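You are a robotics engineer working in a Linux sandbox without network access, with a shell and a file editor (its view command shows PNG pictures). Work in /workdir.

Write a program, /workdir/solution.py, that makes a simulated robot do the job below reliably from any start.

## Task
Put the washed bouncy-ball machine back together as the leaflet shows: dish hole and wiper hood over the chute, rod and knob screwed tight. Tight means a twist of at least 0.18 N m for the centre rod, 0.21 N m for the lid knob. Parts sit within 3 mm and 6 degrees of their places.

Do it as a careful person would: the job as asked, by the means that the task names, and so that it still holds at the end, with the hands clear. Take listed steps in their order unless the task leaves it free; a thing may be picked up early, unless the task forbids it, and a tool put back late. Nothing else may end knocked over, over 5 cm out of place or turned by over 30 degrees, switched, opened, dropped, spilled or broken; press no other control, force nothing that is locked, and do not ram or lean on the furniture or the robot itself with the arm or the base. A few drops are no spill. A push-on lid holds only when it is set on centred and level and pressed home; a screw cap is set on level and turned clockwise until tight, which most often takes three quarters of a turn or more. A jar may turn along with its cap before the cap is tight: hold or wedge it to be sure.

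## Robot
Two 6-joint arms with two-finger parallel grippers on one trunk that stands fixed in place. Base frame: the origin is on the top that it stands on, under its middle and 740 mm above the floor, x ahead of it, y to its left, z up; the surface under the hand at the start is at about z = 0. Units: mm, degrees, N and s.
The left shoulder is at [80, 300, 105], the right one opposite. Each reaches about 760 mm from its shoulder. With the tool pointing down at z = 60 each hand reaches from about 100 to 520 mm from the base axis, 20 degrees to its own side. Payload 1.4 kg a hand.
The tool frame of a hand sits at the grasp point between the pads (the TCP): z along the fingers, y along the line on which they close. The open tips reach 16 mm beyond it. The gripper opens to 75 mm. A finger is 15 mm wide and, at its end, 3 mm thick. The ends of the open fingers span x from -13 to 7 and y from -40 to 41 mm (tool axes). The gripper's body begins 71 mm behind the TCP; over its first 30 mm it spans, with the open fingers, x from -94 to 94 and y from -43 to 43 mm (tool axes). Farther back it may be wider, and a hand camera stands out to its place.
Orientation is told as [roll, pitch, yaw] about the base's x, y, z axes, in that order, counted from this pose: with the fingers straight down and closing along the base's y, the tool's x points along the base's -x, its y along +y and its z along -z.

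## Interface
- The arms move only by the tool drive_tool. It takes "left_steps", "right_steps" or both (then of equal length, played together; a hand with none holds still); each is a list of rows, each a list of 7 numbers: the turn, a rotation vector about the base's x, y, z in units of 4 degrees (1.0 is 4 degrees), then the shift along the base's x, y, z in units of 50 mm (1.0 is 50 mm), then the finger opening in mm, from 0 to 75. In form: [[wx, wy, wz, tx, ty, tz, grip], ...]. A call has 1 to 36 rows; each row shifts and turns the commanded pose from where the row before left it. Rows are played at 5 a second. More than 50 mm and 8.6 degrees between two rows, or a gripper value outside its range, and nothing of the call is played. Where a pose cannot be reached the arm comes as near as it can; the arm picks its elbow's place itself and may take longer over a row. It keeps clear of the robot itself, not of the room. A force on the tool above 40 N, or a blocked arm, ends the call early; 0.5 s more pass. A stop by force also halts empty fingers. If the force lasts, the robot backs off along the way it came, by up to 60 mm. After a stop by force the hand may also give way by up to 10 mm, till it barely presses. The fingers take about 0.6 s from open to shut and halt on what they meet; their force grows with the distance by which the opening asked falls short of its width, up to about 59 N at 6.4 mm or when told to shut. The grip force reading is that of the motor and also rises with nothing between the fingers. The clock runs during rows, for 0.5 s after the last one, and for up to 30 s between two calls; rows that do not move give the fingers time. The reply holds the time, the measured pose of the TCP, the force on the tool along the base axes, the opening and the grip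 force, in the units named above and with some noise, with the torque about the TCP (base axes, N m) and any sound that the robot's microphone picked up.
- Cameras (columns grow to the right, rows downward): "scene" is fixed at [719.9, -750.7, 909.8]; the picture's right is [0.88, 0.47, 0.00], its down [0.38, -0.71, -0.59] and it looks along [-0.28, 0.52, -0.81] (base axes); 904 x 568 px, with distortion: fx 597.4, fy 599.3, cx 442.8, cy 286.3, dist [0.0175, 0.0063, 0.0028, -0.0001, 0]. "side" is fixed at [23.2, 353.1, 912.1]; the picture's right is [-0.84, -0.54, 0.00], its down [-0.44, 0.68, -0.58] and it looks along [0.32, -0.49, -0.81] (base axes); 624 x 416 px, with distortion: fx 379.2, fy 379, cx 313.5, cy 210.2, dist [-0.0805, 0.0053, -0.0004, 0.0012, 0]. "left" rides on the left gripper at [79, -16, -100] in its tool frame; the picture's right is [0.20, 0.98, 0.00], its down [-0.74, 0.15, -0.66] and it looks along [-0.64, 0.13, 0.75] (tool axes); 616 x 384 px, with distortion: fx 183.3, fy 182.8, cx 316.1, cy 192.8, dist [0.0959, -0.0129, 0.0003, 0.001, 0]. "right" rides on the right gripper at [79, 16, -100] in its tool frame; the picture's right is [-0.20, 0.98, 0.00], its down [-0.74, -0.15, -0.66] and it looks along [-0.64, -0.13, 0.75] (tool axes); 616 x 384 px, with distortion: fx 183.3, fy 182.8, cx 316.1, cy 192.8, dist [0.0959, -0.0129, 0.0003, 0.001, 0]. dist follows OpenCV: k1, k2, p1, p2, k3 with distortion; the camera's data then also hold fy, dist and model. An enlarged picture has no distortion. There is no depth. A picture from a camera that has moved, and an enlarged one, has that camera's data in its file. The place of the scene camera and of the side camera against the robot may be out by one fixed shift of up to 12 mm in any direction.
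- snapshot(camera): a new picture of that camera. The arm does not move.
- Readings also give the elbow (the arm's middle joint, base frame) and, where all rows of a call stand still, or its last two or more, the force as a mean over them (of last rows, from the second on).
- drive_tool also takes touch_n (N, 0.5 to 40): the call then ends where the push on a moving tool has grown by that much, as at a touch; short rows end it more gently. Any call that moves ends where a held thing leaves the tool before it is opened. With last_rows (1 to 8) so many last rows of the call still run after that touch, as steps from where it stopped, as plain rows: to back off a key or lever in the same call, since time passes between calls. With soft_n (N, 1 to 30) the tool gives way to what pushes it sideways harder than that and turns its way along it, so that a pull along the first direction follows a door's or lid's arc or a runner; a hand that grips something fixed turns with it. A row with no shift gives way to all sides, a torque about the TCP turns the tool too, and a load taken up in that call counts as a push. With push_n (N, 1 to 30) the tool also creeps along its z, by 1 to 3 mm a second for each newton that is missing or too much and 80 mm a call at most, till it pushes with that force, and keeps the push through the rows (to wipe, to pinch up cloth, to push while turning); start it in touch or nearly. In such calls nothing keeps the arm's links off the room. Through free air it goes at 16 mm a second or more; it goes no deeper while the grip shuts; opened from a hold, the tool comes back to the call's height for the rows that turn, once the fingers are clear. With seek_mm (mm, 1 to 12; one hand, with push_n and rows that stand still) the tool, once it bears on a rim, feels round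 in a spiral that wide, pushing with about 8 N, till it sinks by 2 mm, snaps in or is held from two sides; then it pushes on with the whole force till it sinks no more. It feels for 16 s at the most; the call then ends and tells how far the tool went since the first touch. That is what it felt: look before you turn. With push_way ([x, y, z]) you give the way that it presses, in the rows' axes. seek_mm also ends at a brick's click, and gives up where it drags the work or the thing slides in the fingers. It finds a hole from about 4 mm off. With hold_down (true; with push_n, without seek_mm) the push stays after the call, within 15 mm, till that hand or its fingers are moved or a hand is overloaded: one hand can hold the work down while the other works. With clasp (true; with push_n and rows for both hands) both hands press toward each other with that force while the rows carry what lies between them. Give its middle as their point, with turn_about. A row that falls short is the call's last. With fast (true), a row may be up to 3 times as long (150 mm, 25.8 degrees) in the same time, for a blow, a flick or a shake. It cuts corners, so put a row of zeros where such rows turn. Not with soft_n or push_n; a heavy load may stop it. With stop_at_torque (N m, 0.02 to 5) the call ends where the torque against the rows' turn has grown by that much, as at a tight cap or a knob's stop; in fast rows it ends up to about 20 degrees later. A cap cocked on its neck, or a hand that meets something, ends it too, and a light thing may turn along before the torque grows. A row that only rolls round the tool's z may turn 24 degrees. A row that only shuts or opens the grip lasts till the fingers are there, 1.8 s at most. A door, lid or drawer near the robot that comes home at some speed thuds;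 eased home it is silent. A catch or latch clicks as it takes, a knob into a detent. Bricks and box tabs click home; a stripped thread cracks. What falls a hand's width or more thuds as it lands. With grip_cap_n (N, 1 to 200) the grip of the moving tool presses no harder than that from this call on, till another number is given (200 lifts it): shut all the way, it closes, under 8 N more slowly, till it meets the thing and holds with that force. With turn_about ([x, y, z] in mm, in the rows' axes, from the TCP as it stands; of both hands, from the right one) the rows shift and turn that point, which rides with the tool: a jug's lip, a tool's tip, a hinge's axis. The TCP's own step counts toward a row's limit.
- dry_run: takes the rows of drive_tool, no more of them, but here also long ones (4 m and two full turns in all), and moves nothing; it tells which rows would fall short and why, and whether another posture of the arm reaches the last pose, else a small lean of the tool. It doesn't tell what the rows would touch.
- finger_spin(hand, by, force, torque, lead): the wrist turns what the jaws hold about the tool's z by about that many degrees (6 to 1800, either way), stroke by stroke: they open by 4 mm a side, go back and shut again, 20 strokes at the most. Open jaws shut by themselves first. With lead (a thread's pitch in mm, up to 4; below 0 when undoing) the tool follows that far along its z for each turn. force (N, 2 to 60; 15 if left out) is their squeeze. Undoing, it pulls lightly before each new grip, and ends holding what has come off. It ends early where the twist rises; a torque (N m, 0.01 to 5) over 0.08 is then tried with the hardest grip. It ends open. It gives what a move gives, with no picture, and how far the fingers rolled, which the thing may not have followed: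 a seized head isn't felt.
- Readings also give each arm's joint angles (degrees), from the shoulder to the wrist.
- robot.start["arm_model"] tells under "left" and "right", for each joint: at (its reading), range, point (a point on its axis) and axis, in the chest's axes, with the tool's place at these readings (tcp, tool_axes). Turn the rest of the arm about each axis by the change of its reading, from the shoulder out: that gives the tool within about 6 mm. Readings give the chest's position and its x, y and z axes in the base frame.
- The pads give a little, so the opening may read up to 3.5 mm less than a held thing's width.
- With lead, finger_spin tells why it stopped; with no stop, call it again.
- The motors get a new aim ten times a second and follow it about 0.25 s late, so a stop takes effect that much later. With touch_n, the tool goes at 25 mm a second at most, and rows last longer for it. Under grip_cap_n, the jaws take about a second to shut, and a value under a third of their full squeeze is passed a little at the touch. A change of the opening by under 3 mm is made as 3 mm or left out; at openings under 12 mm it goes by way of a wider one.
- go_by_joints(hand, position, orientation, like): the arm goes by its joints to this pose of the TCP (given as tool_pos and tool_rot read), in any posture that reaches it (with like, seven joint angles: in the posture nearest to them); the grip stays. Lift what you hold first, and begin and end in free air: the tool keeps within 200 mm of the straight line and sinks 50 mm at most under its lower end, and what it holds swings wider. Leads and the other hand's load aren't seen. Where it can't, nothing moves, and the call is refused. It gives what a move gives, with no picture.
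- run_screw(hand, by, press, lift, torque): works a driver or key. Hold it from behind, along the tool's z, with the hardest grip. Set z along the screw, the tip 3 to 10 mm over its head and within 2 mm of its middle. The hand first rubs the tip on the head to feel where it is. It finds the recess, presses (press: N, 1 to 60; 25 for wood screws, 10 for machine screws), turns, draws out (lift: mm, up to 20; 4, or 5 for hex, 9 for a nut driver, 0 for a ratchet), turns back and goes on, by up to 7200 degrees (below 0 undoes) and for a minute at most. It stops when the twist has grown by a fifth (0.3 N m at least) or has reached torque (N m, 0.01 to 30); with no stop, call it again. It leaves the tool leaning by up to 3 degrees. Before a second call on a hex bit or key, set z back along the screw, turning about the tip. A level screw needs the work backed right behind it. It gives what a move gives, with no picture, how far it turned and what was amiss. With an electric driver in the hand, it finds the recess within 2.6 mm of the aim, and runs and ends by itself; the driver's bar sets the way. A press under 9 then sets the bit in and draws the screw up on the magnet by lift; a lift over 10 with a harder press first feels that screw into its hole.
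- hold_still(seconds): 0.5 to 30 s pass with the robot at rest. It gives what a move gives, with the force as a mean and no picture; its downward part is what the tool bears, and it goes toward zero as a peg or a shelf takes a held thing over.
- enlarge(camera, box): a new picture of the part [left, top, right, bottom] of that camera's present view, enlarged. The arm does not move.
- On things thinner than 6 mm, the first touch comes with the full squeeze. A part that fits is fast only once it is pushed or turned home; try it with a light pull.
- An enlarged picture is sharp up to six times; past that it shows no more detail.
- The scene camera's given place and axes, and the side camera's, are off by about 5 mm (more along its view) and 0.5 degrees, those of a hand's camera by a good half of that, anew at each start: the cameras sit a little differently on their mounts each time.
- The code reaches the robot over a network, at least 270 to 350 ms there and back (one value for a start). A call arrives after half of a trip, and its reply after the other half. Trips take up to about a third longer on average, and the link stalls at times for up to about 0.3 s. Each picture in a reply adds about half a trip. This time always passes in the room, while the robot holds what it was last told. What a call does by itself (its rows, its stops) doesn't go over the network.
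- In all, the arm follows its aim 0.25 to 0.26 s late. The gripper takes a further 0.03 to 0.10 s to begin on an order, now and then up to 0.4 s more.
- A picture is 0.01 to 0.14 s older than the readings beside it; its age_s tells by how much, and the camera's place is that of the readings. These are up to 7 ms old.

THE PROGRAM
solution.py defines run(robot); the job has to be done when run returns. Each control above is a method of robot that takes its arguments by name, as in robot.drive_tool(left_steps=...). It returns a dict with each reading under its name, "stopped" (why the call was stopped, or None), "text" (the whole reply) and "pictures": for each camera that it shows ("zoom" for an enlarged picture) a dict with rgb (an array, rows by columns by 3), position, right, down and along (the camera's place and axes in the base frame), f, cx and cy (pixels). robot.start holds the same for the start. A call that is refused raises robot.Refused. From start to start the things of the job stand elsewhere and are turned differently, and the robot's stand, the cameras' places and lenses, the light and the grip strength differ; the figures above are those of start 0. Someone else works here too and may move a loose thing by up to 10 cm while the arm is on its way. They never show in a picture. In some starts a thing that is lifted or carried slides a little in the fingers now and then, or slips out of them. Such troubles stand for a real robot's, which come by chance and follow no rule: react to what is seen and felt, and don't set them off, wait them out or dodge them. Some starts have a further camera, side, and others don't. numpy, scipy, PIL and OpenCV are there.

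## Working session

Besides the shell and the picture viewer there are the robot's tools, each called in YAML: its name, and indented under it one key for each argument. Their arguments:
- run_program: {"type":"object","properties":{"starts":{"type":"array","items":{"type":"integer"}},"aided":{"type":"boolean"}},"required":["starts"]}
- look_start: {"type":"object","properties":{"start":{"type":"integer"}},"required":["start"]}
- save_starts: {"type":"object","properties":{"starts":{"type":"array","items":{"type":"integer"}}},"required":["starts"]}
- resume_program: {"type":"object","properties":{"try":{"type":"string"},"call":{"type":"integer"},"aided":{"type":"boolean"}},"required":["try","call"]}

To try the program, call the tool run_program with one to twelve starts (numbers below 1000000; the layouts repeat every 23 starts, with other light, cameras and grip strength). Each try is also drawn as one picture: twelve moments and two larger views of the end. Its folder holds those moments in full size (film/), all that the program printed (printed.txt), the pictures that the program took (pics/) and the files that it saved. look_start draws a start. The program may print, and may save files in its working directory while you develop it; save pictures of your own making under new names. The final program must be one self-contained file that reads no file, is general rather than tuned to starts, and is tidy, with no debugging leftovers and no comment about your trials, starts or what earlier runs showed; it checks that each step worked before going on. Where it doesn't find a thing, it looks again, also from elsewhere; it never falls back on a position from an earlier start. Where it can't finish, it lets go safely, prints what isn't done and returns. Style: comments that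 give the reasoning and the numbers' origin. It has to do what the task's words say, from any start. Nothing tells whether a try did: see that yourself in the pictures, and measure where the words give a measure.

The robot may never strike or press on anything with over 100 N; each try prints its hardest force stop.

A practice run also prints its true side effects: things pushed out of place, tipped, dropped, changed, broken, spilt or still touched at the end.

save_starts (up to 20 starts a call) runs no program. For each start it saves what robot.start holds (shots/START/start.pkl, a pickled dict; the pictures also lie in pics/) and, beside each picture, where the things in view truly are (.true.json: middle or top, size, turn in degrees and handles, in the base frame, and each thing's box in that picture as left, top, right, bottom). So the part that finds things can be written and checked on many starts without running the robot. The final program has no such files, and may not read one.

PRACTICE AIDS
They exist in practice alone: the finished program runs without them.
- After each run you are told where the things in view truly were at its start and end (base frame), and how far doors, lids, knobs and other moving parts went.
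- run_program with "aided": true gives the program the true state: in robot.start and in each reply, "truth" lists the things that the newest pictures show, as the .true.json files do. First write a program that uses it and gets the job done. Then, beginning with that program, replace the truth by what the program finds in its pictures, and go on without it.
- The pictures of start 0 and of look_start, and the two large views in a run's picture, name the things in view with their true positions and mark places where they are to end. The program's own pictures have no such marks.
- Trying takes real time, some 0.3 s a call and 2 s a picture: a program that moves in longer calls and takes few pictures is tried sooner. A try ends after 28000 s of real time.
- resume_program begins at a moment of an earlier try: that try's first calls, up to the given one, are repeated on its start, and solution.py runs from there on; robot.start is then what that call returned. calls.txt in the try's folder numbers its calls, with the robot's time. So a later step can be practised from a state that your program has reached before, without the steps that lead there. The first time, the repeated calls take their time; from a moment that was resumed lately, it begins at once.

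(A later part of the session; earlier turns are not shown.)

```bash
cd /workdir; cat src/d_parts.py src/e_view.py
```

```text
# ---------------------------------------------------------------- the machine's parts
# Sizes in mm, measured by fitting these outlines to enlarged pictures. Every part has its
# origin on the post's axis or in its own middle, level with its underside, and its front at -y.

def both(make):
    return [make(1), make(-1)]


def make_foot():
    # The plate's edges are rounded, so they show 0.6 mm inside its 140 x 156 x 12.
    solids = [box(-69.4, 69.4, -85.4, 69.4, 0.6, 11.4)]
    for sx in (1, -1):  # four tapered pegs, which go inside the body's corners
        solids += both(lambda sy: Hull([(sx * x, sy * y, z) for z, ends in (
            (12, (40.1, 52.1)), (18, (40.1, 52.1)), (24, (42.6, 49.6))) for x in ends for y in ends]))
    fence = lambda at, out, top: [(at, 12), (at + 3 * out, 12), (at + 3 * out, top), (at + 2.1 * out, top)]
    solids += both(lambda s: prism("y", fence(28.6 * s, s, 19), 11.4, 46.6))  # the cup's frame
    solids += both(lambda s: prism("x", fence(29 + 14.6 * s, s, 19), -31.6, 31.6))
    solids += both(lambda s: prism("y", fence(19.6 * s, s, 16.5), -48, -16))  # the chute's rails and stops
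    solids += both(lambda s: prism("x", fence(-44.6 + 32.5 * s, s, 16.5), -16, 16))
    return Shape(solids + make_post().solids)


def make_post():
    square = ((4.5, 141.5), (4.5, 149.4), (3.4, 153))
    return Shape([Lathe([(0, 12), (7, 12), (7, 139.8), (6.3, 141.5), (0, 141.5)]),
                  Hull([(x * w, y * w, z) for x in (1, -1) for y in (1, -1) for w, z in square]),
                  Lathe([(0, 153), (3, 153), (3, 163), (1.8, 164), (0, 164)])])


def make_cup():
    return Shape(both(lambda s: box(27.95 * s, 25.15 * s, -13.9, 13.9, 0, 35.8))
                 + both(lambda s: box(-27.95, 27.95, 13.9 * s, 11.1 * s, 0, 35.8))
                 + [box(-27.95, 27.95, -13.9, 13.9, 0, 3)])


def make_chute():
    cheek = [(-32, 0), (32, 0), (32, 33), (-12.1, 33), (-32, 17.2)]
    return Shape(both(lambda s: prism("x", cheek, 19 * s, 16 * s))
                 + [prism("x", [(-32, 0), (32, 0), (32, 22), (-32, 3.2)], -16, 16), box(-16, 16, -32, -29.5, 0, 16.8)])


def make_body():
    a, b = 56, 52.6
    slot = lambda s: [(a * s, 43.8), (26 * s, 43.8), (26 * s, 95), (28 * s, 100), (a * s, 100)]
    door = lambda s: [(a * s, 43.8), (20.2 * s, 43.8), (20.2 * s, 4), (22.2 * s, 0), (a * s, 0)]
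    return Shape(both(lambda s: box(a * s, b * s, -a, a, 0, 100))
                 + [box(-a, a, b, a, 0, 100), box(-30, 30, -a, -b, 36, 43.8)]
                 + both(lambda s: prism("y", slot(s), -a, -b)) + both(lambda s: prism("y", door(s), -a, -b)))


def make_mechanism():
    back = [(5.3, 0), (7.5, 0), (7.5, 53.9), (3.4, 53.9), (3.4, 5)]
    return Shape([box(-31, 31, -4.6, -1.1, 0, 53.9), box(-25.4, 25.4, -1.1, 3.4, 0.5, 53.9), prism("x", back, -31, 31),
                  box(-19.2, 19.2, -18.7, -13.8, 23, 30.6), box(-13.7, 13.7, -4.66, -4.6, 45.8, 49.6)]
                 + both(lambda s: box(16.1 * s, 24.9 * s, 7.5, 20, 0, 43.5)))


def make_dish():
    wall = [(52.4, 10.8), (61.5, 10.8), (61.5, 38), (59.2, 38), (58.5, 33), (58.5, 23.5), (52.4, 23.5)]
    return Shape([box(-62, 62, -62, 62, 7.3, 10.8), box(-51, 51, -51, 51, 0, 7.3), Lathe(wall)],
                 [ring(7.5, 10.8), ring(14.4, 10.8, (0, -33))])


def make_wheel():
    return Shape([Lathe([(7.4, 0), (51.3, 0), (51.3, 12.1), (14, 12.1), (14, 23.8), (7.4, 23.8)])],
                 [ring(14.3, 12.1, at) for at in ((33, 0), (0, 33), (-33, 0))])


def make_wiper():
    hood = [(x * s, y) for s in (1, -1) for x, y in ((13, -13), (22, -20), (22, -44.2), (11.8, -49.2))]
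    return Shape(both(lambda s: box(13 * s, 4.8 * s, -13, 13, 11, 23)) + both(lambda s: box(-13, 13, 13 * s, 4.8 * s, 11, 23))
                 + [prism("z", hood, 11, 13.8), box(-7.9, 7.9, 13, 40, 11, 13.8), box(-1.9, 1.9, 20, 39, 0, 11)]
                 + both(lambda s: box(18 * s, 22 * s, -43, -21, 0, 11)))


@functools.lru_cache(None)
def make_fingers(width):
    """Both fingers in the tool's frame. Sections: z, front x, back x, inner y, outer y."""
    cuts = ((16, 6.9, -3, -0.37, 2.97), (7, 7.1, -12, 0, 4.5), (-11.4, 7.35, -28.3, 0.71, 7.58),
            (-36, 7.47, -49.9, 2.4, 17.7), (-71, 7.5, -90, 3, 30))
    corners = lambda cuts, s: [(x, s * (y + width / 2), z) for z, *ends in cuts for x in ends[:2] for y in ends[2:]]
    return Shape([Hull(corners(part, s)) for part in (cuts[:3], cuts[2:]) for s in (1, -1)])


SHAPES = {
    "foot": make_foot(), "cup": make_cup(), "chute": make_chute(), "body": make_body(),
    "mechanism": make_mechanism(), "dish": make_dish(), "wheel": make_wheel(), "wiper": make_wiper(),
    "rod": Shape([Lathe([(0, 0), (13, 0), (13, 16), (4, 19.3), (4, 113), (2.9, 115), (0, 115)])]),
    "globe": Shape([Lathe([(54.1, 0), (56.7, 0), (56.7, 100), (54.1, 100)])], clear=True),
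    "lid": Shape([Lathe([(4.5, 0), (61.5, 0), (61.5, 9.5), (18, 19), (18, 30.7), (16.5, 32), (4.5, 32)])]),
    "knob": Shape([Lathe([(0, 0), (9, 0), (9, 5), (15.7, 5), (15.7, 17.3), (14.1, 20), (0, 20)])]),
}


# ---------------------------------------------------------------- pictures

class View:
    """An enlarged (so undistorted) picture; told is the camera's pose as the robot reports it."""

    def __init__(self, camera, picture):
        self.camera, self.rgb = camera, picture["rgb"]
        self.f, self.centre = picture["f"], np.array([picture["cx"], picture["cy"]], float)
        axes = np.c_[picture["right"], picture["down"], picture["along"]]
        self.told = pose(Rotation.from_matrix(axes).as_matrix(), picture["position"])
        self.T = self.told
        self.size = np.array(self.rgb.shape[1::-1])
        self.arms = np.zeros((0, 4))
        # Edges are measured against the brightness round them; the 25 keeps grain in the dark from counting.
        self.smooth = cv2.GaussianBlur(self.rgb.astype(np.float32) + 25, (0, 0), 0.9)

    def project(self, X):
        x = (np.asarray(X, float) - self.T[:3, 3]) @ self.T[:3, :3]
        depth = np.maximum(x[..., 2], 1.0)
        return x[..., :2] / depth[..., None] * self.f + self.centre, depth

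    def ray(self, uv):
        uv = (np.asarray(uv, float) - self.centre) / self.f
        return np.concatenate([uv, np.ones_like(uv[..., :1])], -1) @ self.T[:3, :3].T

    def on_level(self, uv, z):
        d = self.ray(uv)
        return self.T[:3, 3] + d * ((z - self.T[2, 3]) / np.minimum(d[..., 2:], -1e-3))

    def shows(self, uv, border=3):
        return ((uv > border) & (uv < self.size - 1 - border)).all(-1)

    def outline(self, shape, T, others=(), most=600):
        """Visible edge samples of a shape: their points in its frame and their normals in the picture."""
        back = inv(T)
        eye = apply(back, self.T[:3, 3])
        pts, tan = shape.edges(eye)
        if len(pts) > 2 * most:
            pick = np.linspace(0, len(pts) - 1, 2 * most).astype(int)
            pts, tan = pts[pick], tan[pick]
        uv, depth = self.project(apply(T, pts))
        along = self.project(apply(T, pts + tan))[0] - uv
        # Edges seen nearly end on have no clear direction.
        keep = self.shows(uv) & (depth > 20) & (np.linalg.norm(along, axis=1) * depth > 0.3 * self.f)
        if not shape.clear:
            keep[keep] = ~hidden(pts[keep], eye, shape.tris)
        keep[keep] = ~behind_balls(apply(T, pts[keep]), self.T[:3, 3], self.arms)
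        for tris in others:
            keep[keep] = ~hidden(apply(T, pts[keep]), self.T[:3, 3], tris)
        return pts[keep], unit(along[keep])[:, ::-1] * [1, -1]

    def edges_across(self, uv, normal, reach, count=4):
        """The strongest edges on a line across each sample: their offsets (px) and strengths (0 to 1)."""
        s = np.arange(-reach - 2, reach + 3, dtype=np.float32)
        line = (uv[:, None] + s[:, None] * normal[:, None]).astype(np.float32)
        side = (normal[:, None, ::-1] * [1, -1]).astype(np.float32)
        level = sum(cv2.remap(self.smooth, line + k * side, None, cv2.INTER_LINEAR, borderMode=cv2.BORDER_REPLICATE)
                    for k in (-4, -2, 0, 2, 4)) / 5
        d = (level[:, 2:] - level[:, :-2]) / 2
        # Grain and soft shadows are mostly grey, so a change of hue counts double.
        grey = d.mean(-1, keepdims=True)
        g = np.sqrt(grey[..., 0] ** 2 + 4 * ((d - grey) ** 2).mean(-1))
        a, b, c = g[:, :-2], g[:, 1:-1], g[:, 2:]
        peak = np.where((b > a) & (b >= c), b, 0) / level[:, 2:-2].mean(-1)
        offset = s[2:-2] + 0.5 * (a - c) / np.minimum(a - 2 * b + c, -1e-6)
        best = np.argsort(-peak, axis=1)[:, :count]
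        peak = np.take_along_axis(peak, best, 1) ** 3
        return np.where(peak > 0, np.take_along_axis(offset, best, 1), 0), peak / (peak + FAINT ** 3)

    def directions(self, shrink, blur=1.0):
        """Edge directions as unit vectors of the doubled angle, in a picture shrunk that many times."""
        small = np.log(cv2.resize(self.smooth, None, fx=1 / shrink, fy=1 / shrink, interpolation=cv2.INTER_AREA))
        small = 2 * small - small.mean(-1, keepdims=True)
        gx, gy = (cv2.Scharr(small, cv2.CV_32F, i, 1 - i, scale=1 / 32) for i in (1, 0))
        J = np.dstack([(gx * gx - gy * gy).mean(-1), 2 * (gx * gy).mean(-1)])
        power = (gx * gx + gy * gy).mean(-1)
        # Measured against the neighbourhood, a strong edge is no wider than a faint one.
        J /= (0.5 * power + cv2.GaussianBlur(power, (0, 0), 1.5) + (1.3 * FAINT) ** 2)[..., None]
        return cv2.GaussianBlur(J, (0, 0), blur)

    def slide(self, field, shrink, uv, normal, reach):
        """How well an outline matches the direction field at each shift of up to reach field pixels."""
        at = np.rint((uv + 0.5) / shrink - 0.5).astype(int)
        low = at.min(0)
        stamp = np.zeros((*(at.max(0) - low + 1)[::-1], 2), np.float32)
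        doubled = np.c_[normal[:, 0] ** 2 - normal[:, 1] ** 2, 2 * normal[:, 0] * normal[:, 1]]
        np.add.at(stamp, tuple((at - low).T[::-1]), doubled / len(uv))
        move = np.float32([[1, 0, reach - low[0]], [0, 1, reach - low[1]]])
        part = cv2.warpAffine(field, move, (stamp.shape[1] + 2 * reach, stamp.shape[0] + 2 * reach), flags=0)
        return cv2.matchTemplate(part, stamp, cv2.TM_CCORR)


FAINT = 0.012  # change of log brightness per pixel at which an edge counts half
```

```bash
cd /workdir; cat src/f_fit.py src/g_room.py
```

```text
# ---------------------------------------------------------------- where everything is

def spread(tilt, yaw, xy, z):
    """Covariance of a twist, from standard deviations in degrees and mm."""
    return np.diag(np.square([tilt, tilt, yaw, xy, xy, z]))


def lever(d):
    """Maps a twist about a point to the same motion about that point plus d."""
    A = np.eye(6)
    A[3:, :3] = np.radians(np.cross(np.eye(3), d)).T
    return A


def axes_of(T):
    return np.kron(np.eye(2), T[:3, :3])


class Sight:
    """One thing in one picture: the model's edge samples and the picture's edges near them."""

    def __init__(self, view, thing):
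        self.view, self.thing, self.other = view, thing, view.camera
        self.pts, self.match = np.zeros((0, 3)), 0.0

    def search(self, belief, reach):
        self.pts, self.normal = belief.outline(self.view, self.thing)
        if len(self.pts) < 12:
            self.pts = self.pts[:0]
            return
        self.uv, depth = self.view.project(apply(belief.pose(self.thing), self.pts))
        self.px = self.view.f / np.median(depth)
        self.offsets, self.strength = self.view.edges_across(self.uv, self.normal, int(reach * self.px) + 3)

    def rows(self, belief, width):
        """Weighted misses and their change with a twist of the thing. width: tolerance in mm."""
        if len(self.pts) == 0:
            return np.zeros((0, 6)), np.zeros(0)
        view, T = self.view, belief.pose(self.thing)
        view.T = belief.pose(view.camera)
        X = apply(T, self.pts)
        uv, depth = view.project(X)
        miss = self.offsets - ((uv - self.uv) * self.normal).sum(1)[:, None]
        near = self.strength * np.exp(-0.5 * (miss / max(width * self.px, 0.9)) ** 2)
        total = near.sum(1)
        miss = (near * miss).sum(1) / (total + 1e-9)
        self.match = float(near.max(1).mean())
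        g = np.c_[self.normal * view.f, -(self.normal * (uv - view.centre)).sum(1)] / depth[:, None] @ view.T[:3, :3].T
        J = np.c_[np.radians(np.cross(X - T[:3, 3], g)), g]
        # Errors of the model and of the edges run along whole edges, so many samples count as few.
        sigma = np.hypot(max(0.15, 0.4 * width) * self.px, 0.35) * np.sqrt(max(1.0, len(X) / 40))
        scale = np.sqrt(total / (total + 0.15)) / sigma
        return J * scale[:, None], miss * scale


class Tie:
    """A thing lies at T in the frame of another (or of the base), give or take cov (base axes)."""

    def __init__(self, thing, other, T, cov):
        self.thing, self.other, self.T = thing, other, T
        self.weight = np.linalg.inv(np.linalg.cholesky(cov))

    def rows(self, belief, width):
        return self.weight, self.weight @ twist_to(belief.pose(self.thing), belief.pose(self.other) @ self.T)


PLAY = 0.13  # degrees by which a joint's play shifts it, depending on how it last moved


class Belief:
    """Poses of arms, cameras and things with one joint covariance: an iterated Kalman filter.

    Each pose hangs on a parent (a hand, the foot, or None for the base). An arm is known by its
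    base's pose and its joints' offsets, sag and play, so each picture from a hand teaches it too.
    """

    def __init__(self):
        self.value, self.parent, self.at, self.shapes, self.q = {}, {}, {}, {}, {}
        self.P = np.zeros((0, 0))
        for side in SIDES:
            # Spreads as found by comparing hand pictures of known things with the joint readings.
            self.add(side + " base", pose(p=BASE[side]), spread(1.2, 0.1, 8, 4))
            self.add(side + " offset", np.zeros(6), np.eye(6) * 1.6 ** 2)
            self.add(side + " sag", np.zeros(6), np.diag(np.square([0, 0.12, 0.12, 0.5, 0.8, 1.5])))
            self.add(side + " play", np.zeros(6), np.eye(6) * PLAY ** 2)
            self.parent[side] = side + " base"

    def copy(self):
        twin = copy.copy(self)
        twin.__dict__.update({key: item.copy() for key, item in vars(self).items()})
        return twin

    def add(self, name, value, cov, parent=None):
        """Sets a pose afresh, independent of all else; cov is in the parent's axes."""
        if name not in self.at:
            self.at[name] = slice(len(self.P), len(self.P) + 6)
            self.P = np.pad(self.P, (0, 6))
        i = self.at[name]
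        self.P[i], self.P[:, i] = 0, 0
        self.P[i, i] = cov
        self.value[name], self.parent[name] = value, parent

    def blur(self, name, cov):
        """The thing may have moved by cov (base axes)."""
        R = axes_of(self.pose(self.parent[name]))
        self.P[self.at[name], self.at[name]] += R.T @ cov @ R

    def attach(self, name, parent):
        A = np.eye(len(self.P))
        A[self.at[name]] = axes_of(self.pose(parent)).T @ self.jac(name, parent)
        self.P = A @ self.P @ A.T
        self.value[name], self.parent[name] = self.pose(name, parent), parent

    def read(self, side, q):
        """Takes new joint readings. A joint that has moved forgets where it was in its play."""
        keep, i = np.exp(-np.abs(q - self.q.get(side, q)) / 1.0), self.at[side + " play"]
        self.P[i] *= keep[:, None]
        self.P[:, i] *= keep
        self.P[i, i] += np.diag(1 - keep ** 2) * PLAY ** 2
        self.value[side + " play"] = self.value[side + " play"] * keep
        self.q[side] = q
        self.value[side + " weight"] = gravity(side, q)
        self.refresh()

    def refresh(self):
        for side, q in self.q.items():
            self.value[side] = pose(p=-BASE[side]) @ chain(side, q + self.linkage(side).offset)[6]

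    def linkage(self, side):
        offset, sag, play, weight = (self.value[side + key] for key in (" offset", " sag", " play", " weight"))
        return Linkage(side, self.value[side + " base"] @ pose(p=-BASE[side]), offset + sag * weight + play)

    def pose(self, name, seen_from=None):
        if seen_from is not None:
            return inv(self.pose(seen_from)) @ self.pose(name)
        return np.eye(4) if name is None else self.pose(self.parent[name]) @ self.value[name]

    def jac(self, name, other=None):
        """How a pose twists (base axes) with the unknowns, by itself or against another."""
        J, origin = np.zeros((6, len(self.P))), self.pose(name)[:3, 3]
        for link, sign in ((name, 1), (other, -1)):
            while link is not None:
                part = sign * lever(origin - self.pose(link)[:3, 3]) @ axes_of(self.pose(self.parent[link]))
                if link in SIDES:
                    part = part @ jacobian(link, self.q[link] + self.linkage(link).offset)
                    for key, scale in ((" offset", 1), (" play", 1), (" sag", self.value[link + " weight"])):
                        J[:, self.at[link + key]] += part * scale
                else:
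                    J[:, self.at[link]] += part
                link = self.parent[link]
        return J

    def cov(self, name, other=None):
        J = self.jac(name, other)
        return J @ self.P @ J.T

    def step(self, prior, facts, width=0.0):
        """One Gauss-Newton step toward the best mix of the prior belief and the facts."""
        rows = [fact.rows(self, width) for fact in facts]
        J = np.vstack([self.jac(fact.thing, fact.other) for fact in facts])
        H = block_diag(*[A.T @ A for A, _ in rows])
        x = np.concatenate([twist_to(prior.value[n], self.value[n]) if self.value[n].ndim == 2
                            else self.value[n] - prior.value[n] for n in self.at])
        PJ = prior.P @ J.T
        gain = PJ @ np.linalg.inv(np.eye(len(J)) + H @ J @ PJ)
        x = gain @ (np.concatenate([A.T @ miss for A, miss in rows]) + H @ J @ x)
        for n, i in self.at.items():
            self.value[n] = twisted(prior.value[n], x[i]) if self.value[n].ndim == 2 else prior.value[n] + x[i]
        P = prior.P - gain @ H @ PJ.T
        self.P = (P + P.T) / 2
        self.refresh()

    def learn(self, *facts):
        self.step(self.copy(), facts)

    def outline(self, view, name, most=500):
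        view.T = self.pose(view.camera)
        toward = lambda n: apply(self.pose(n), self.shapes[n].middle) - view.T[:3, 3]
        size = lambda n: np.arcsin(min(1.0, self.shapes[n].radius / norm(toward(n))))
        others = [apply(self.pose(n), shape.tris) for n, shape in self.shapes.items() if n != name and not shape.clear
                  and unit(toward(n)) @ unit(toward(name)) > np.cos(size(n) + size(name))]
        return view.outline(self.shapes[name], self.pose(name), others, most)

    def catch(self, view, group):
        """Slides the outline of things that move as one over a picture, as far as they may be off."""
        lines = [(self.pose(n), *self.outline(view, n, 250)) for n in group]
        X, normal = np.vstack([apply(T, pts) for T, pts, _ in lines]), np.vstack([n for *_, n in lines])
        if len(X) < 25:
            return None
        T, middle = self.pose(group[0]), X.mean(0)
        (at,), (depth,) = view.project([middle])
        px = view.f / depth
        across = np.c_[np.eye(2) * view.f, view.centre - at] / depth @ view.T[:3, :3].T
        to_middle = lever(middle - T[:3, 3])
        cov = to_middle @ self.cov(group[0], view.camera) @ to_middle.T
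        blur = across @ cov[3:, 3:] @ across.T
        sigma, radius = np.sqrt(np.linalg.eigvalsh(blur)[1]), np.linalg.norm(X - middle, axis=1).mean()
        if sigma < 0.8 * px and np.radians(np.sqrt(cov[2, 2])) * radius < 0.8:
            return None
        shrink = float(np.clip(0.9 * px, 1, 5))
        reach, field = int((3.5 * sigma + 2 * px) / shrink) + 1, view.directions(shrink)
        shifts = np.dstack(np.meshgrid(*[np.arange(-reach, reach + 1) * shrink] * 2))
        unlikely = ((shifts @ np.linalg.inv(blur + px ** 2 * np.eye(2))) * shifts).sum(-1)
        pace = np.degrees(1.8 / radius)
        count, found = min(8, int(2.5 * np.sqrt(cov[2, 2]) / pace + 0.5)), []
        for yaw in np.arange(-count, count + 1) * pace:
            uv = view.project((X - middle) @ turn(UP * yaw).T + middle)[0]
            score = view.slide(field, shrink, uv, normal, reach) - 0.004 * (unlikely + yaw ** 2 / (cov[2, 2] + 1))
            found.append((score.max(), yaw, *shifts.reshape(-1, 2)[score.argmax()]))
        _, yaw, *shift = max(found)
        ray = unit(view.ray(at + shift))
        moved = twisted(T, np.r_[UP * yaw, view.T[:3, 3] + ray * norm(middle - view.T[:3, 3]) - middle], middle)
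        vague = spread(20, pace if count else 20, 0.5, 0.5)
        vague[3:, 3:] += 50 ** 2 * np.outer(ray, ray)
        back = np.linalg.inv(to_middle)
        return Tie(group[0], view.camera, inv(view.T) @ moved, back @ vague @ back.T)

    def fitted(self, views, names):
        """The belief after pulling these things onto the pictures' edges, and the sights that did it."""
        trial, hints, groups = self.copy(), [], {}
        for name in names:
            groups.setdefault("foot" if self.parent[name] == "foot" else name, []).append(name)
        for view in views:
            for group in groups.values():
                hint = trial.catch(view, group)
                if hint is not None:
                    hints.append(hint)
                    trial.step(self, hints)
        sights = [Sight(view, name) for view in views for name in names]
        for widths in ((1.6, 1.3, 1.0, 0.8), (0.6, 0.45, 0.3, 0.3, 0.25, 0.25)):
            for sight in sights:
                sight.search(trial, 2.5 * widths[0])
            for width in widths:
                trial.step(self, sights, width)
        return trial, sights


# ---------------------------------------------------------------- keeping clear
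# The robot is taken as balls (x, y, z, radius), sized from enlarged pictures of it.

def ball_row(a, b, radius, count):
    return np.c_[np.linspace(a, b, count), np.full(count, float(radius))]


def finger_balls():
    """One finger, its gripping face at y = 0. Rows: z, x of the slanted back edge, thickness."""
    rows = ((14, -6, 3.5), (10.5, -9.5, 4), (7, -13, 4.5), (3, -17, 5), (-2, -22, 6), (-7, -27, 7), (-13, -33, 9),
            (-20, -41, 11), (-29, -51, 15), (-40, -64, 20), (-54, -94, 23))
    return np.vstack([ball_row((7.5 - t / 2, t / 2, z), (back + t / 2, t / 2, z), 0.55 * t,
                               int((7.5 - back - t) / (0.85 * t)) + 2) for z, back, t in rows])


FINGER = finger_balls()
LINK_BALLS = {
    1: ball_row((0, 0, 0), (0, 0, 264), 42, 7),
    2: np.vstack([ball_row((-10, 0, 10), (-50, 0, 50), 50, 2), ball_row((-60, 0, 90), (-60, 0, 245), 38, 5)]),
    3: np.array([[-35.0, 0, 30, 38], [-65, 0, 74, 44]]),
    4: ball_row((0, 0, -5), (0, 0, 20), 35, 2),
}
CAMERA_Y = {"left": -17.0, "right": 17.0}


def hand_balls(side, width):
    palm = [ball_row((-80, y, -74), (-13, y, -74), 14, 5) for y in (-30, -10, 10, 30)]
    y = CAMERA_Y[side]
    bulk = np.vstack(palm + [ball_row((-44, 0, -98), (-44, 0, -130), 31, 3), [[-82, 0, -95, 19]],
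                             ball_row((-8, 0.3 * y, -120), (70, y, -113), 6.5, 10), [[86, y, -109, 16]]])
    # Only the fingers are known to the millimetre.
    return np.vstack([(FINGER + [0, width / 2, 0, 0]) * [1, s, 1, 1] for s in (1, -1)] + [bulk + [0, 0, 0, 2]])


def cover(shape, gap=14.0):
    """Small balls all over a shape's surface."""
    if not hasattr(shape, "balls"):
        grid = np.stack(np.meshgrid(*[np.linspace(a, b, int((b - a) / 4) + 2)
                                      for a, b in zip(shape.low, shape.high)]), -1).reshape(-1, 3)
        pts = np.vstack([shape.pts, grid[np.abs(shape.distance(grid)) < 2]])
        pts = pts[np.unique(np.floor(pts / gap), axis=0, return_index=True)[1]]
        shape.balls = np.c_[pts, np.full(len(pts), 3.0)]
    return shape.balls


def carried(T, balls):
    """Balls moved by poses (..., 4, 4)."""
    centres = balls[:, :3] @ np.swapaxes(T[..., :3, :3], -1, -2) + T[..., None, :3, 3]
    return np.concatenate([centres, np.broadcast_to(balls[:, 3:], centres.shape[:-1] + (1,))], -1)


def gap_to(shape, T, balls, enough=40.0):
    """Least distance from each set of balls (..., n, 4) to a shape; exact only below enough."""
    X = (balls[..., :3] - T[:3, 3]) @ T[:3, :3]
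    d = (np.abs(X - shape.middle) - (shape.high - shape.low) / 2).max(-1) - balls[..., 3]
    near = d < enough
    if near.any():
        d[near] = shape.distance(X[near]) - balls[..., 3][near]
    return d.min(-1)


def gap_between(a, b):
    d = np.linalg.norm(a[..., :, None, :3] - b[..., None, :, :3], axis=-1) - a[..., :, None, 3] - b[..., None, :, 3]
    return d.min((-1, -2))


def arm_balls(frames):
    coarse_hand = np.array([[-44.0, 0, -70, 75], [-10, 0, -20, 50], [60, 0, -110, 45]])
    return np.concatenate([carried(frames[k], b) for k, b in LINK_BALLS.items()] + [carried(frames[6], coarse_hand)], -2)


def pillar(radius, top):
    return Shape([Lathe([(0, 0), (radius, 0), (radius, top), (0, top)])])


# The camera mast stands on the base's origin and leans back; each arm stands on a short pillar.
FIXTURES = {"mast": (Shape(pillar(48, 110).solids + [box(-400, 25, -28, 28, 0, 900)]), np.eye(4), 5),
            **{side + " base": (pillar(48, 140), flat(*BASE[side][:2]), 5) for side in SIDES}}


class Space:
    """Where one arm may be, given the things in the room, its grip and what it carries."""

    def __init__(self, linkage, things, width, other=None, load=None):
        """things: {name: (shape, pose, extra distance)}; other: the other arm's balls; load: (shape, pose in hand)."""
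        self.side, self.frames, self.things = linkage.side, linkage.frames, {**FIXTURES, **things}
        self.hand, self.other, self.load = hand_balls(self.side, width), other, load
        if load is not None:
            self.hand = np.vstack([self.hand, carried(load[1], cover(load[0]))])

    def gap(self, q, enough=40.0):
        """Least distance to anything, for joint angles (..., 6)."""
        q = np.atleast_2d(q)
        frames = self.frames(q)
        hand = carried(frames[6], self.hand)
        links = {k: carried(frames[k], b) for k, b in LINK_BALLS.items()}
        wrist = np.concatenate([hand, links[3], links[4]], -2)
        whole = np.concatenate([wrist, links[1], links[2]], -2)
        d = (wrist[..., 2] - wrist[..., 3]).min(-1)
        low, high = (whole[..., :3] - whole[..., 3:]).min(-2), (whole[..., :3] + whole[..., 3:]).max(-2)
        for name, (shape, T, pad) in self.things.items():
            corners = apply(T, shape.corners)
            near = ((low < corners.max(0) + enough + pad) & (high > corners.min(0) - enough - pad)).all(-1)
            if near.any():
                balls = wrist if name == self.side + " base" else whole
                d[near] = np.minimum(d[near], gap_to(shape, T, balls[near], enough + pad) - pad)
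        outer = hand[:, 2 * len(FINGER)::2]
        d = np.minimum(d, gap_between(outer, np.concatenate([links[1], links[2][:, :5]], -2)) + 10)
        if self.other is not None:
            d = np.minimum(d, gap_between(np.concatenate([outer, arm_balls(frames)], -2), self.other) - 5)
        return d

    def free_line(self, a, b, margin):
        """Is the straight way in joint angles free? margin(q) is the distance to be kept at q."""
        sweep = np.abs(b - a) @ [9, 9, 7, 4.5, 3.5, 2.5]  # mm that a degree of each joint moves the hand, at most
        q = np.linspace(a, b, int(sweep / 14) + 2)
        for part in (q[2::5], q):
            if len(part) and (self.gap(part) < margin(part)).any():
                return False
            if self.load is not None and ((self.frames(part)[6] @ self.load[1])[:, 2, 2] < self.upright).any():
                return False
        return True

    def route(self, a, b, keep=25.0):
        """Joint angles of the corners of a free way from a to b, or None."""
        rng = np.random.default_rng(0)
        ends = np.array([a, b])
        end_gap, end_at = self.gap(ends), self.frames(ends)[6][:, :3, 3]
        if self.load is not None:
            self.upright = min(0.8, (self.frames(ends)[6] @ self.load[1])[:, 2, 2].min() - 0.05)

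        def margin(q):
            # Near either end the way may be as tight as that end is.
            far = np.linalg.norm(self.frames(q)[6][:, None, :3, 3] - end_at, axis=-1)
            return np.minimum(keep, (np.minimum(0.8 * end_gap, end_gap - 1) + 0.12 * far).min(-1))

        if self.free_line(a, b, margin):
            return [a, b]
        # Two trees of free lines, grown from the ends toward samples round the straight way, till they meet.
        length = lambda d: np.abs(d) @ [1, 1, 0.8, 0.5, 0.4, 0.25]
        low, high = JOINT_RANGE[self.side]
        trees = [[[a]], [[b]]]
        for wide in np.repeat([12, 25, 45], 2):
            via = a + rng.uniform(-0.1, 1.1, (150, 1)) * (b - a) + rng.normal(size=(150, 6)) * wide * [0.7, 1, 1, 1, 0.8, 0.8]
            via = np.clip(via, low + [4, 50, 35, 4, 4, 4], high - 4)
            via = via[self.gap(via) > keep + 5]
            for v in sorted(via, key=lambda v: length(v - a) + length(v - b))[:25]:
                ways = []
                for tree in trees:
                    tries = sorted(tree[1:], key=lambda way: length(way[-1] - v))[:1]
                    way = next((way for way in tree[:1] + tries if self.free_line(way[-1], v, margin)), None)
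                    if way is not None:
                        tree.append(way + [v])
                        ways.append(way)
                if len(ways) == 2:
                    return ways[0] + [v] + ways[1][::-1]
        return None
```

```bash
cd /workdir; cat src/h_plan.py src/i_rig.py
```

```text
# ---------------------------------------------------------------- grasps

class Grasp:
    """The tool's pose in a part's frame, closing on a level line and leaning about that line."""

    def __init__(self, x, y, low, bearing, width, cost, lean):
        R = turn(UP * (bearing - 90)) @ turn([0, -lean, 0]) @ TOOL_DOWN
        tip = min(R[2] @ (7, 0, 16), R[2] @ (-3, 0, 16))
        self.T = pose(R, (x - 9 * R[0, 2], y - 9 * R[1, 2], low - tip))
        self.low, self.width, self.lean, self.cost = low, width, lean, cost + abs(lean - 5) / 30
        self.wide, self.loose = min(75.0, width + 18), max(13.0, width + 7)


class Part:
    """seat: its place in the foot's frame. fold: in how many ways round it fits.

    stations: heights above the seat at which it is lined up on the way down, each a little above
    a narrow place; below guided it touches the machine. sites: where the fingers may close, as
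    (x, y, height of the fingertips, bearing of the closing line, width, cost).
    """

    def __init__(self, name, seat, fold, stations, guided, sites):
        self.name, self.shape, self.seat, self.fold = name, SHAPES[name], flat(*seat), fold
        self.stations, self.guided, self.sites = stations, guided, sites
        self.turns = np.array([flat(0, 0, 0, 360 * k / fold) for k in range(fold)])

    def grasps(self):
        """Those that the open hand can reach from above without touching the part."""
        flips = (0,) if self.fold % 2 == 0 and all(s[:2] == (0, 0) for s in self.sites) else (0, 180)
        grasps = [Grasp(x, y, low, bearing + flip, width, cost, lean) for x, y, low, bearing, width, cost in self.sites
                  for flip in flips for lean in (-30, -20, -10, 0, 10, 20, 30, 40, 50, 60)]
        way = lambda g: np.array([raised(g.T, h) for h in (0, 8, 20, 40)])
        return [g for g in grasps if min(gap_to(self.shape, np.eye(4), carried(way(g), hand_balls(side, g.loose + 2))).min()
                                         for side in SIDES) > 0.5]


def round_sites(radius, low, width, count, cost=0.0):
    angles = np.arange(count) * (360 if radius else 180) / count
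    return [(radius * np.cos(np.radians(a)), radius * np.sin(np.radians(a)), low, a, width, cost) for a in angles]


ROUND = 24  # a round part is tried every 15 degrees
PARTS = {part.name: part for part in (
    Part("cup", (0, 29, 12), 2, (30, 12), 7, [(0, 0, 17, 0, 56, 0), (0, 0, 24, 0, 56, 0.3), (0, 6, 24, 0, 56, 0.6)]),
    Part("chute", (0, -44.6, 12), 1, (30, 10), 5, [(0, 5, 12, 0, 38, 0), (0, 0, 21, 0, 38, 0.3), (0, -10, 17, 0, 38, 0.6)]),
    Part("body", (0, 0, 12), 1, (168, 39), 33,
         both(lambda s: (54.3 * s, 0, 76, 0, 3.4, 0)) + [(0, 54.3, 76, 90, 3.4, 0)]),
    Part("mechanism", (0, -55.5, 56), 1, (80, 61), 56, [(0, 1.45, 45.5, 90, 12.1, 0.5), (0, 1.45, 39, 90, 12.1, 0)]),
    Part("dish", (0, 0, 105), 1, (85, 64, 12), 59, round_sites(57, 13, 9.1, 16)),
    Part("wheel", (0, 0, 116), 1, (72, 53, 16), 48, round_sites(0, 14, 28, 12)),
    Part("wiper", (0, 0, 130), 1, (50, 28, 15), 23, [(0, 0, 11, 0, 26, 0), (0, 0, 15.5, 90, 26, 1.5)]),
    Part("rod", (0, 0, 153), ROUND, (40, 16), 11, [(0, 0, 85, 0, 8, 0), (0, 0, 65, 0, 8, 0.5)]),
    Part("globe", (0, 0, 128.4), ROUND, (155, 21), 15, [(55.4, 0, 82, 0, 2.6, 0)]),
    Part("lid", (0, 0, 223), ROUND, (65, 51, 10), 45, [(0, 0, 20.5, 0, 36, 0)]),
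    Part("knob", (0, 0, 255), ROUND, (40, 18), 13, [(0, 0, 7, 0, 31.4, 0)]),
)}


class Stand:
    """A part standing at T: what each grasp costs there, with the hand going straight up by lift."""

    def __init__(self, part, T, lift, linkages, space, opening):
        self.part, self.T, self.space, self.opening, self.checked = part, T, space, opening, {}
        tools = T @ part.turns @ np.array([g.T for g in part.grasps])[:, None]
        heights = np.array([pose(p=UP * h) for h in np.linspace(0, 1, 4) * lift])
        self.q, self.bound = {}, {}
        for side in SIDES:
            self.q[side], room = linkages[side].joints(heights @ tools[:, :, None])
            room = room.min(-1)
            self.bound[side] = np.where(room > 4, np.maximum(0, 14 - room) / 4, np.inf)

    def least(self, side):
        return self.bound[side].min(1)

    def best(self, side, g):
        """(cost, way round) of a grasp, once the room it needs has been checked."""
        if (side, g) not in self.checked:
            best, space = (np.inf, 0), self.space(side, getattr(self.part.grasps[g], self.opening))
            for k in np.argsort(self.bound[side][g]):
                if self.bound[side][g, k] >= best[0] - 0.2:
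                    break
                gap = space.gap(self.q[side][g, k], 12).min()
                if gap > 2:
                    best = min(best, (self.bound[side][g, k] + max(0, 8 - gap) / 4, k))
            self.checked[side, g] = best
        return self.checked[side, g]


class Leg:
    """One carry: the arm, the grasp, and how the part is turned for it at either end."""

    def __init__(self, cost, side, grasp, take, put, goal):
        self.cost, self.side, self.grasp, self.take, self.put, self.goal = cost, side, grasp, take, put, goal


def best_leg(start, end, limit=np.inf):
    part, best = start.part, None
    own = np.array([g.cost for g in part.grasps])
    for bound, side, g in sorted((c, side, g) for side in SIDES
                                 for g, c in enumerate(own + start.least(side) + end.least(side))):
        if bound >= limit:
            break
        take = start.best(side, g)
        put = end.best(side, g) if np.isfinite(take[0]) else take
        if own[g] + take[0] + put[0] < limit:
            limit = own[g] + take[0] + put[0]
            best = Leg(limit, side, part.grasps[g], part.turns[take[1]], part.turns[put[1]], end.T)
    return best


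# ---------------------------------------------------------------- the robot

class Trouble(Exception):
    """A step did not work out."""


def ease(count):
    return (1 - np.cos(np.pi * np.arange(1, count + 1) / count)) / 2


class Rig:
    """The arms and cameras. All poses that go in and out are true ones, not readings."""

    def __init__(self, robot):
        self.robot, self.belief = robot, Belief()
        self.lenses, self.mounts, self.load = robot.start["pictures"], {}, None
        self.aim = {side: tool_of(side, robot.start) for side in SIDES}
        self.lag = {side: np.zeros(6) for side in SIDES}
        self.grip = {side: float(np.clip(robot.start[side + "_width"], 0, 75)) for side in SIDES}
        for camera, picture in self.lenses.items():
            told = View(camera, picture).told
            # The spreads are the mounting errors that the task names.
            if camera in SIDES:
                self.mounts[camera] = inv(self.aim[camera]) @ told
                self.belief.add(camera + " eye", self.mounts[camera], spread(0.2, 0.2, 2.8, 2.8), camera)
            else:
                self.belief.add(camera + " eye", told, spread(0.5, 0.5, 8, 8))
        self.take(robot.start)

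    def take(self, reply):
        self.reply = reply
        for side in SIDES:
            self.belief.read(side, solve_joints(side, tool_of(side, reply))[0])
            self.belief.shapes[side] = make_fingers(round(self.width(side)))

    def width(self, side):
        return self.reply[side + "_width"]

    def reading(self, side):
        return chain(side, self.belief.q[side])[6]

    def frames(self, side):
        return self.belief.linkage(side).frames(self.belief.q[side])

    def play(self, side, aims, **options):
        """Sends the command through these poses, one a row. Returns why it was stopped, or None."""
        for first in range(0, len(aims), 36):
            way = [self.aim[side]] + aims[first:first + 36]
            steps = [twist_to(a, b) / [4, 4, 4, 50, 50, 50] for a, b in zip(way, way[1:])]
            self.take(self.robot.drive_tool(**{side + "_steps": [[*map(float, d), self.grip[side]] for d in steps]}, **options))
            self.aim[side] = way[-1]
            if self.reply["stopped"]:
                # After a stop the command lies on its way, as far along as the tool got.
                fine = [twisted(a, twist_to(a, b) * t) for a, b in zip(way, way[1:]) for t in np.linspace(0, 1, 9)]
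                self.aim[side] = min(fine, key=lambda T: norm(twist_to(T, self.reading(side)) * [3, 3, 3, 1, 1, 1]))
                return self.reply["stopped"]
        return None

    def aim_for(self, side, T):
        return twisted(self.belief.linkage(side).as_read(T), self.lag[side])

    def note_lag(self, side):
        """At rest in free air: the soft joints hang a little off the command, so aim off by as much."""
        seen = twist_to(self.reading(side), self.aim[side])
        self.lag[side] += (seen - self.lag[side]) * (0.9 if norm((seen - self.lag[side])[3:]) > 2 else 0.5)

    def glide(self, side, *goals, pace=8.0, free=True, **options):
        """Straight lines through these poses, at about pace mm a row. Easing in beats the joints' friction."""
        aims = [self.aim[side]]
        for T in goals:
            start = aims[-1]
            d = twist_to(start, self.aim_for(side, T))
            aims += [twisted(start, d * t) for t in ease(int(max(norm(d[3:]) / pace, norm(d[:3]) / 4)) + 3)]
        stopped = self.play(side, aims[1:] + aims[-1:], **options)
        if free and not stopped:
            self.note_lag(side)
        return stopped

    def follow(self, side, corners):
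        """Goes through these joint angles, halting at each so that the lagging arm cuts no corner."""
        aims, pace = [], 0.7 if self.load else 1.0
        for a, b in zip(corners, corners[1:]):
            fine = chain(side, np.linspace(a, b, 20))[6]
            rates = np.array([twist_to(A, B) for A, B in zip(fine, fine[1:])]) * 19
            rows = max(np.linalg.norm(rates[:, 3:], axis=1).max() / 28, np.linalg.norm(rates[:, :3], axis=1).max() / 4.8)
            aims += [twisted(T, self.lag[side]) for T in chain(side, a + np.outer(ease(int(rows / pace) + 3), b - a))[6]]
            aims.append(aims[-1])
        stopped = self.play(side, aims)
        if not stopped:
            self.note_lag(side)
        return stopped

    def set_grip(self, side, opening):
        self.grip[side] = float(opening)
        self.play(side, [self.aim[side]] * 3)

    def photo(self, camera, X=None):
        """An enlarged picture that holds the points X, or the whole view."""
        lens, belief = self.lenses[camera], self.belief
        size = np.array(lens["rgb"].shape[1::-1], float)
        low, high = np.zeros(2), size
        if X is not None:
            x = apply(inv(belief.pose(camera + " eye")), X)
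            x = np.clip(x[:, :2] / np.maximum(x[:, 2:], 10), -1.5, 1.5)
            k1, k2 = lens.get("dist", (0, 0))[:2]
            r2 = (x * x).sum(1, keepdims=True)
            uv = np.clip(x * (1 + k1 * r2 + k2 * r2 ** 2) * lens["f"] + [lens["cx"], lens["cy"]], 0, size)
            half = np.clip(((uv.max(0) - uv.min(0) + 8) / size).max(), 1 / 6, 1) * size / 2
            middle = np.clip((uv.max(0) + uv.min(0)) / 2, half, size - half)
            low, high = middle - half, middle + half
        reply = self.robot.enlarge(camera=camera, box=[int(round(v)) for v in (*low, *high)])
        view = View(camera + " eye", reply["pictures"]["zoom"])
        if camera in SIDES:
            belief.read(camera, solve_joints(camera, view.told @ inv(self.mounts[camera]))[0])
        view.T = belief.pose(view.camera)
        for side in SIDES:
            if side != camera:
                frames = self.frames(side)
                view.arms = np.vstack([view.arms, carried(frames[6], hand_balls(side, 75)[2 * len(FINGER):]),
                                       *(carried(frames[k], balls) for k, balls in LINK_BALLS.items())])
        return view
```

```bash
cd /workdir; cat src/k_job.py; cat dev.py truthinit.py plantest.py
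```

```text
# ---------------------------------------------------------------- the job

ON_TABLE = spread(0.05, 1000, 1000, 0.1)
SEEN = {"globe": 0.28, "rod": 0.35, "chute": 0.35, "mechanism": 0.35}  # clear and shiny parts show fewer edges


class Job(Rig):
    def __init__(self, robot):
        super().__init__(robot)
        self.machine = ["foot"]

    # ---- looking

    def around(self, names, margin):
        X = np.vstack([apply(self.belief.pose(n), self.belief.shapes[n].corners) for n in names])
        return np.vstack([X + d for d in np.vstack([np.eye(3), -np.eye(3)]) * margin])

    def see(self, views, names):
        """Fits things to pictures. Those that the pictures don't bear out are left as they were.

        Returns each thing's share of edges found, or None where it is out of sight.
        """
        for name in names:
            self.belief.blur(name, spread(0.03, 0.08, 0.08, 0.03))
        shares, names = {}, list(names)
        while names:
            trial, sights = self.belief.fitted(views, names)
            for name in names:
                mine = [s for s in sights if s.thing == name]
                count = sum(len(s.pts) for s in mine)
                shares[name] = sum(s.match * len(s.pts) for s in mine) / count if count > 25 else None
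            wrong = [n for n in names if shares[n] is not None and shares[n] < SEEN.get(n, 0.4)]
            if not wrong:
                self.belief = trial
                break
            names = [n for n in names if n not in wrong]
        return shares

    def look(self, camera, names, X=None):
        doubt = max(np.sqrt(np.trace(self.belief.cov(n, camera + " eye")[3:, 3:])) for n in names)
        return self.see([self.photo(camera, self.around(names, 3 + 2 * doubt) if X is None else X)], names)

    # ---- moving about

    def space(self, side, opening, without=(), other=True):
        belief = self.belief
        things = {n: (shape, belief.pose(n), 0 if n in self.machine else 4 if n in SHAPES else 10)
                  for n, shape in belief.shapes.items() if n not in (*SIDES, *without) and belief.parent[n] not in SIDES}
        load = self.load and other and belief.parent[self.load] == side and (SHAPES[self.load], belief.value[self.load])
        return Space(belief.linkage(side), things, opening, arm_balls(self.frames(SIDES[side == "left"])) if other else None,
                     load or None)

    def travel(self, side, q):
        for _ in range(2):
            corners = self.space(side, max(self.width(side), self.grip[side])).route(self.belief.q[side], q)
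            if corners is None:
                raise Trouble("no free way for the %s arm" % side)
            if not self.follow(side, corners):
                return
        raise Trouble("the %s arm was stopped on its way" % side)

    def travel_to(self, side, T):
        q, room = self.belief.linkage(side).joints(T)
        if room < 1:
            raise Trouble("out of the %s arm's reach" % side)
        self.travel(side, q)

    def park(self, side):
        """Folds an arm up, high over its own side of the table."""
        q = np.array([50.0 if side == "left" else -50.0, -45, 85, 80, 0, 0])
        if np.abs(self.belief.q[side] - q).max() > 3:
            self.travel(side, q)

    # ---- planning

    def stand(self, part, T, lift, opening):
        space = functools.lru_cache(None)(lambda side, width: self.space(side, width, [part.name], other=False))
        return Stand(part, T, lift, {side: self.belief.linkage(side) for side in SIDES}, space, opening)

    def plan(self, part):
        """The next carry: to the seat, or first to a spot on the table from where that is easier."""
        here = self.stand(part, self.belief.pose(part.name), 60, "wide")
        seat = self.stand(part, self.belief.pose("foot") @ part.seat, part.stations[0], "loose")
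        direct = best_leg(here, seat)
        # Setting the part down on the way counts as much as a few awkward grasps.
        best, limit = direct, direct.cost - 4 if direct else np.inf
        own = np.array([g.cost for g in part.grasps])
        if limit < 0:
            return direct
        ends = [{side: own + [end.best(side, g)[0] for g in range(len(own))] for side in SIDES} for end in (here, seat)]
        ways = []
        for x, y, cost in self.free_spots(part):
            for yaw in range(0, 360 // part.fold, 30):
                spot = self.stand(part, flat(x, y, 0, yaw), 60, "wide")
                ways.append((cost + sum(min((end[side] + spot.least(side)).min() for side in SIDES) for end in ends),
                             cost, spot))
        for bound, cost, spot in sorted(ways, key=lambda way: way[0])[:60]:
            if bound >= limit - 0.3:
                break
            first = best_leg(here, spot, limit - cost)
            second = first and best_leg(spot, seat, limit - cost - first.cost)
            if second:
                best, limit = first, cost + first.cost + second.cost
        return best

    def free_spots(self, part):
        """(x, y, cost) of places to set a part down: between where things stood, so surely on the table."""
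        X = np.stack(np.meshgrid(np.arange(120, 560, 15), np.arange(-450, 451, 15), [10.0]), -1).reshape(-1, 3)
        X = X[self.table.distance(X) < 0]
        room = np.full(len(X), 150.0)
        for shape, T, pad in self.space("left", 75, [part.name], other=False).things.values():
            room = np.minimum(room, Hull(apply(T, shape.corners) * [1, 1, 100] - 100 * UP).distance(X) - pad)
        room -= np.linalg.norm(part.shape.corners[:, :2], axis=1).max()
        spots = []
        for i in np.argsort(-room):
            if room[i] > 8 and all(norm(X[i, :2] - spot[:2]) > 55 for spot in spots):
                spots.append((*X[i, :2], max(0, 30 - room[i]) / 15))
        return spots

    # ---- picking up

    def line_up(self, side, goal, names, within, X=None, free=True):
        """Looks and corrects till the tool is at goal(). Returns what the last look found."""
        for attempt in range(4):
            shares = self.look(side, names, X and X())
            miss = twist_to(self.belief.pose(side), goal())
            if (norm(miss[3:5]) < within and abs(miss[5]) < 2 and norm(miss[:3]) < within) or attempt == 3:
                break
            # A short step sticks in the joints' friction; a hop and a slow descent don't.
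            self.glide(side, *([raised(goal(), 7)] if free else []), goal(), pace=4, free=free)
        return shares

    def pick(self, part, leg):
        name, side, grasp = part.name, leg.side, leg.grasp
        tool = lambda h: raised(self.belief.pose(name) @ leg.take @ grasp.T, h)
        clear = min(40, part.shape.high[2] - grasp.low + 8)
        self.grip[side] = grasp.wide
        self.travel_to(side, tool(60))
        self.look(side, [name])
        self.glide(side, tool(60), tool(clear))
        self.line_up(side, lambda: tool(clear), [name], 2.0)
        self.glide(side, tool(0), pace=5)
        self.line_up(side, lambda: tool(0), [name], 1.5, free=False)
        self.set_grip(side, 0)
        if not grasp.width - 4.5 < self.width(side) < grasp.width + 2.5:
            raise Trouble("missed the " + name)
        self.load = name
        self.belief.add(name, inv(grasp.T), np.diag(np.square([1.5, 2.5, 2.5, 1.5, 0.6, 1.5])), side)
        self.glide(side, raised(self.belief.pose(side), 55))
        self.look(side, [name])

    # ---- putting in

    def insert(self, part, leg):
        name, side = part.name, leg.side
        seat = lambda h: self.belief.pose("foot") @ raised(part.seat, h) @ leg.put
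        tool = lambda h: seat(h) @ inv(self.belief.value[name])
        names = [name] + self.machine
        self.travel_to(side, tool(part.stations[0]))
        self.belief.blur(name, spread(1, 1, 0.7, 0.7))
        self.look(side, names)
        for before, h in zip(part.stations, part.stations[1:]):
            free = h > part.guided
            self.glide(side, tool(before), tool(h), pace=6, free=free)
            self.belief.blur(name, spread(0.3, 0.3, 0.2, 0.2))
            if not free:
                self.belief.blur("foot", spread(0.1, 1, 1, 0.1))
            self.line_up(side, lambda: tool(h), names, 0.8 if free else 1.5, free=free)
        self.glide(side, tool(-6), pace=3, free=False)
        self.belief.blur(name, spread(0.5, 0.5, 0.5, 0.5))
        self.belief.blur("foot", spread(0.1, 1, 1, 0.1))
        self.look(side, names)
        return twist_to(seat(0), self.belief.pose(name))

    def release(self, part, leg):
        name, side = part.name, leg.side
        self.glide(side, self.belief.pose(side), free=False)
        self.set_grip(side, leg.grasp.loose)
        self.load = None
        self.belief.attach(name, "foot")
        self.belief.blur(name, spread(1, 1, 0.7, 0.7))
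        self.machine.append(name)
        self.glide(side, raised(self.belief.pose(side), min(part.stations[0], 45)), pace=6)
        self.look(side, self.machine)

    def install(self, part):
        leg = self.plan(part)
        self.park(SIDES[leg.side == "left"])
        self.pick(part, leg)
        self.insert(part, leg)
        self.release(part, leg)
import glob,pickle,json,sys,os
def load(*names):
    src=''.join(open('/workdir/src/'+f).read() for f in sorted(os.listdir('/workdir/src')) if f[0] in names and f.endswith('.py'))
    return src
def draw(view,items,scale=1,crop=None,gain=1.0):
    import cv2,numpy as np
    im=np.clip(view.rgb[...,::-1]*float(gain),0,255).astype(np.uint8)
    if scale!=1: im=cv2.resize(im,None,fx=scale,fy=scale,interpolation=cv2.INTER_CUBIC)
    for X,col in items:
        uv,_=view.project(X)
        for u in (uv+0.5)*scale-0.5:
            if abs(u).max()<5000: cv2.circle(im,(int(u[0]*16),int(u[1]*16)),10,col,-1,cv2.LINE_AA,4)
    return im
def tile(ims,cols,path,size=None):
    import cv2,numpy as np
    h=max(i.shape[0] for i in ims); w=max(i.shape[1] for i in ims)
    if size: w,h=size; ims=[cv2.resize(i,(w,h),interpolation=cv2.INTER_AREA) for i in ims]
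    ims=[np.pad(i,((0,h-i.shape[0]),(0,w-i.shape[1]),(0,0))) for i in ims]
    while len(ims)%cols: ims.append(np.zeros_like(ims[0]))
    cv2.imwrite(path,np.vstack([np.hstack(ims[i:i+cols]) for i in range(0,len(ims),cols)]))
NAMES={'machine foot':'foot','coin cup':'cup','ball chute':'chute','machine body':'body','coin mechanism':'mechanism','hopper dish':'dish','pocket wheel':'wheel','wiper plate':'wiper','clear globe':'globe','machine lid':'lid','centre rod':'rod','lid knob':'knob'}
def truth_pose(t):
    n=NAMES.get(t['name']); return flat(*t['centre'][:2],0,t['yaw'])@flat(0,{'foot':8,'wiper':4.6}.get(n,0))
def init_truth(job,truth):
    b=job.belief
    for t in truth:
        n=NAMES.get(t['name']); T=truth_pose(t)
        if n: sh=SHAPES[n]
        elif 'leaflet' in t['name']: n='leaflet'; sh=Shape([prism('x',[(-97,0),(-5,268),(97,268),(97,0)],-212,212)])
        else: n=t['name'][:10]; sh=Shape([box(-47,47,-47,47,0,122)])
        b.add(n,T,spread(.03,1.5 if n not in('rod','globe','lid','knob') else .01,1.5,.1)); b.shapes[n]=sh
    job.table=Hull([(*c[:2],z) for n in b.shapes if n in SHAPES for c in apply(b.pose(n),b.shapes[n].corners) for z in(-50,50)])
import dev,pickle,json,glob,time
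exec(dev.load(*'abcdefghik')); exec(open('truthinit.py').read())
np.set_printoptions(precision=2,suppress=True,linewidth=200)
class R: pass
for S in range(23):
    r=R(); r.start=pickle.load(open(f'shots/{S}/start.pkl','rb'))
    tr={}
    for f in glob.glob(f'shots/{S}/pics/*.true.json'):
        for t in json.load(open(f))['things']: tr[t['name']]=t
    j=Job(r); init_truth(j,tr.values()); line='%2d'%S; t=time.time()
    for n,p in PARTS.items():
        if n not in j.belief.at: line+=' %s:??'%n[:4]; continue
        line+=' %s:'%n[:4]
        for k in range(3):
            leg=j.plan(p)
            line+=('--' if leg is None else '%s%d/%.0f'%(leg.side[0],leg.grasp.lean,leg.cost))
            if leg is None or leg.goal[2,3]>5: break
            j.belief.value[n]=leg.goal; line+='>'
        j.belief.add(n,p.seat,spread(1,1,1,1),'foot'); j.machine.append(n)
    print(line,round(time.time()-t,1),flush=True)
```

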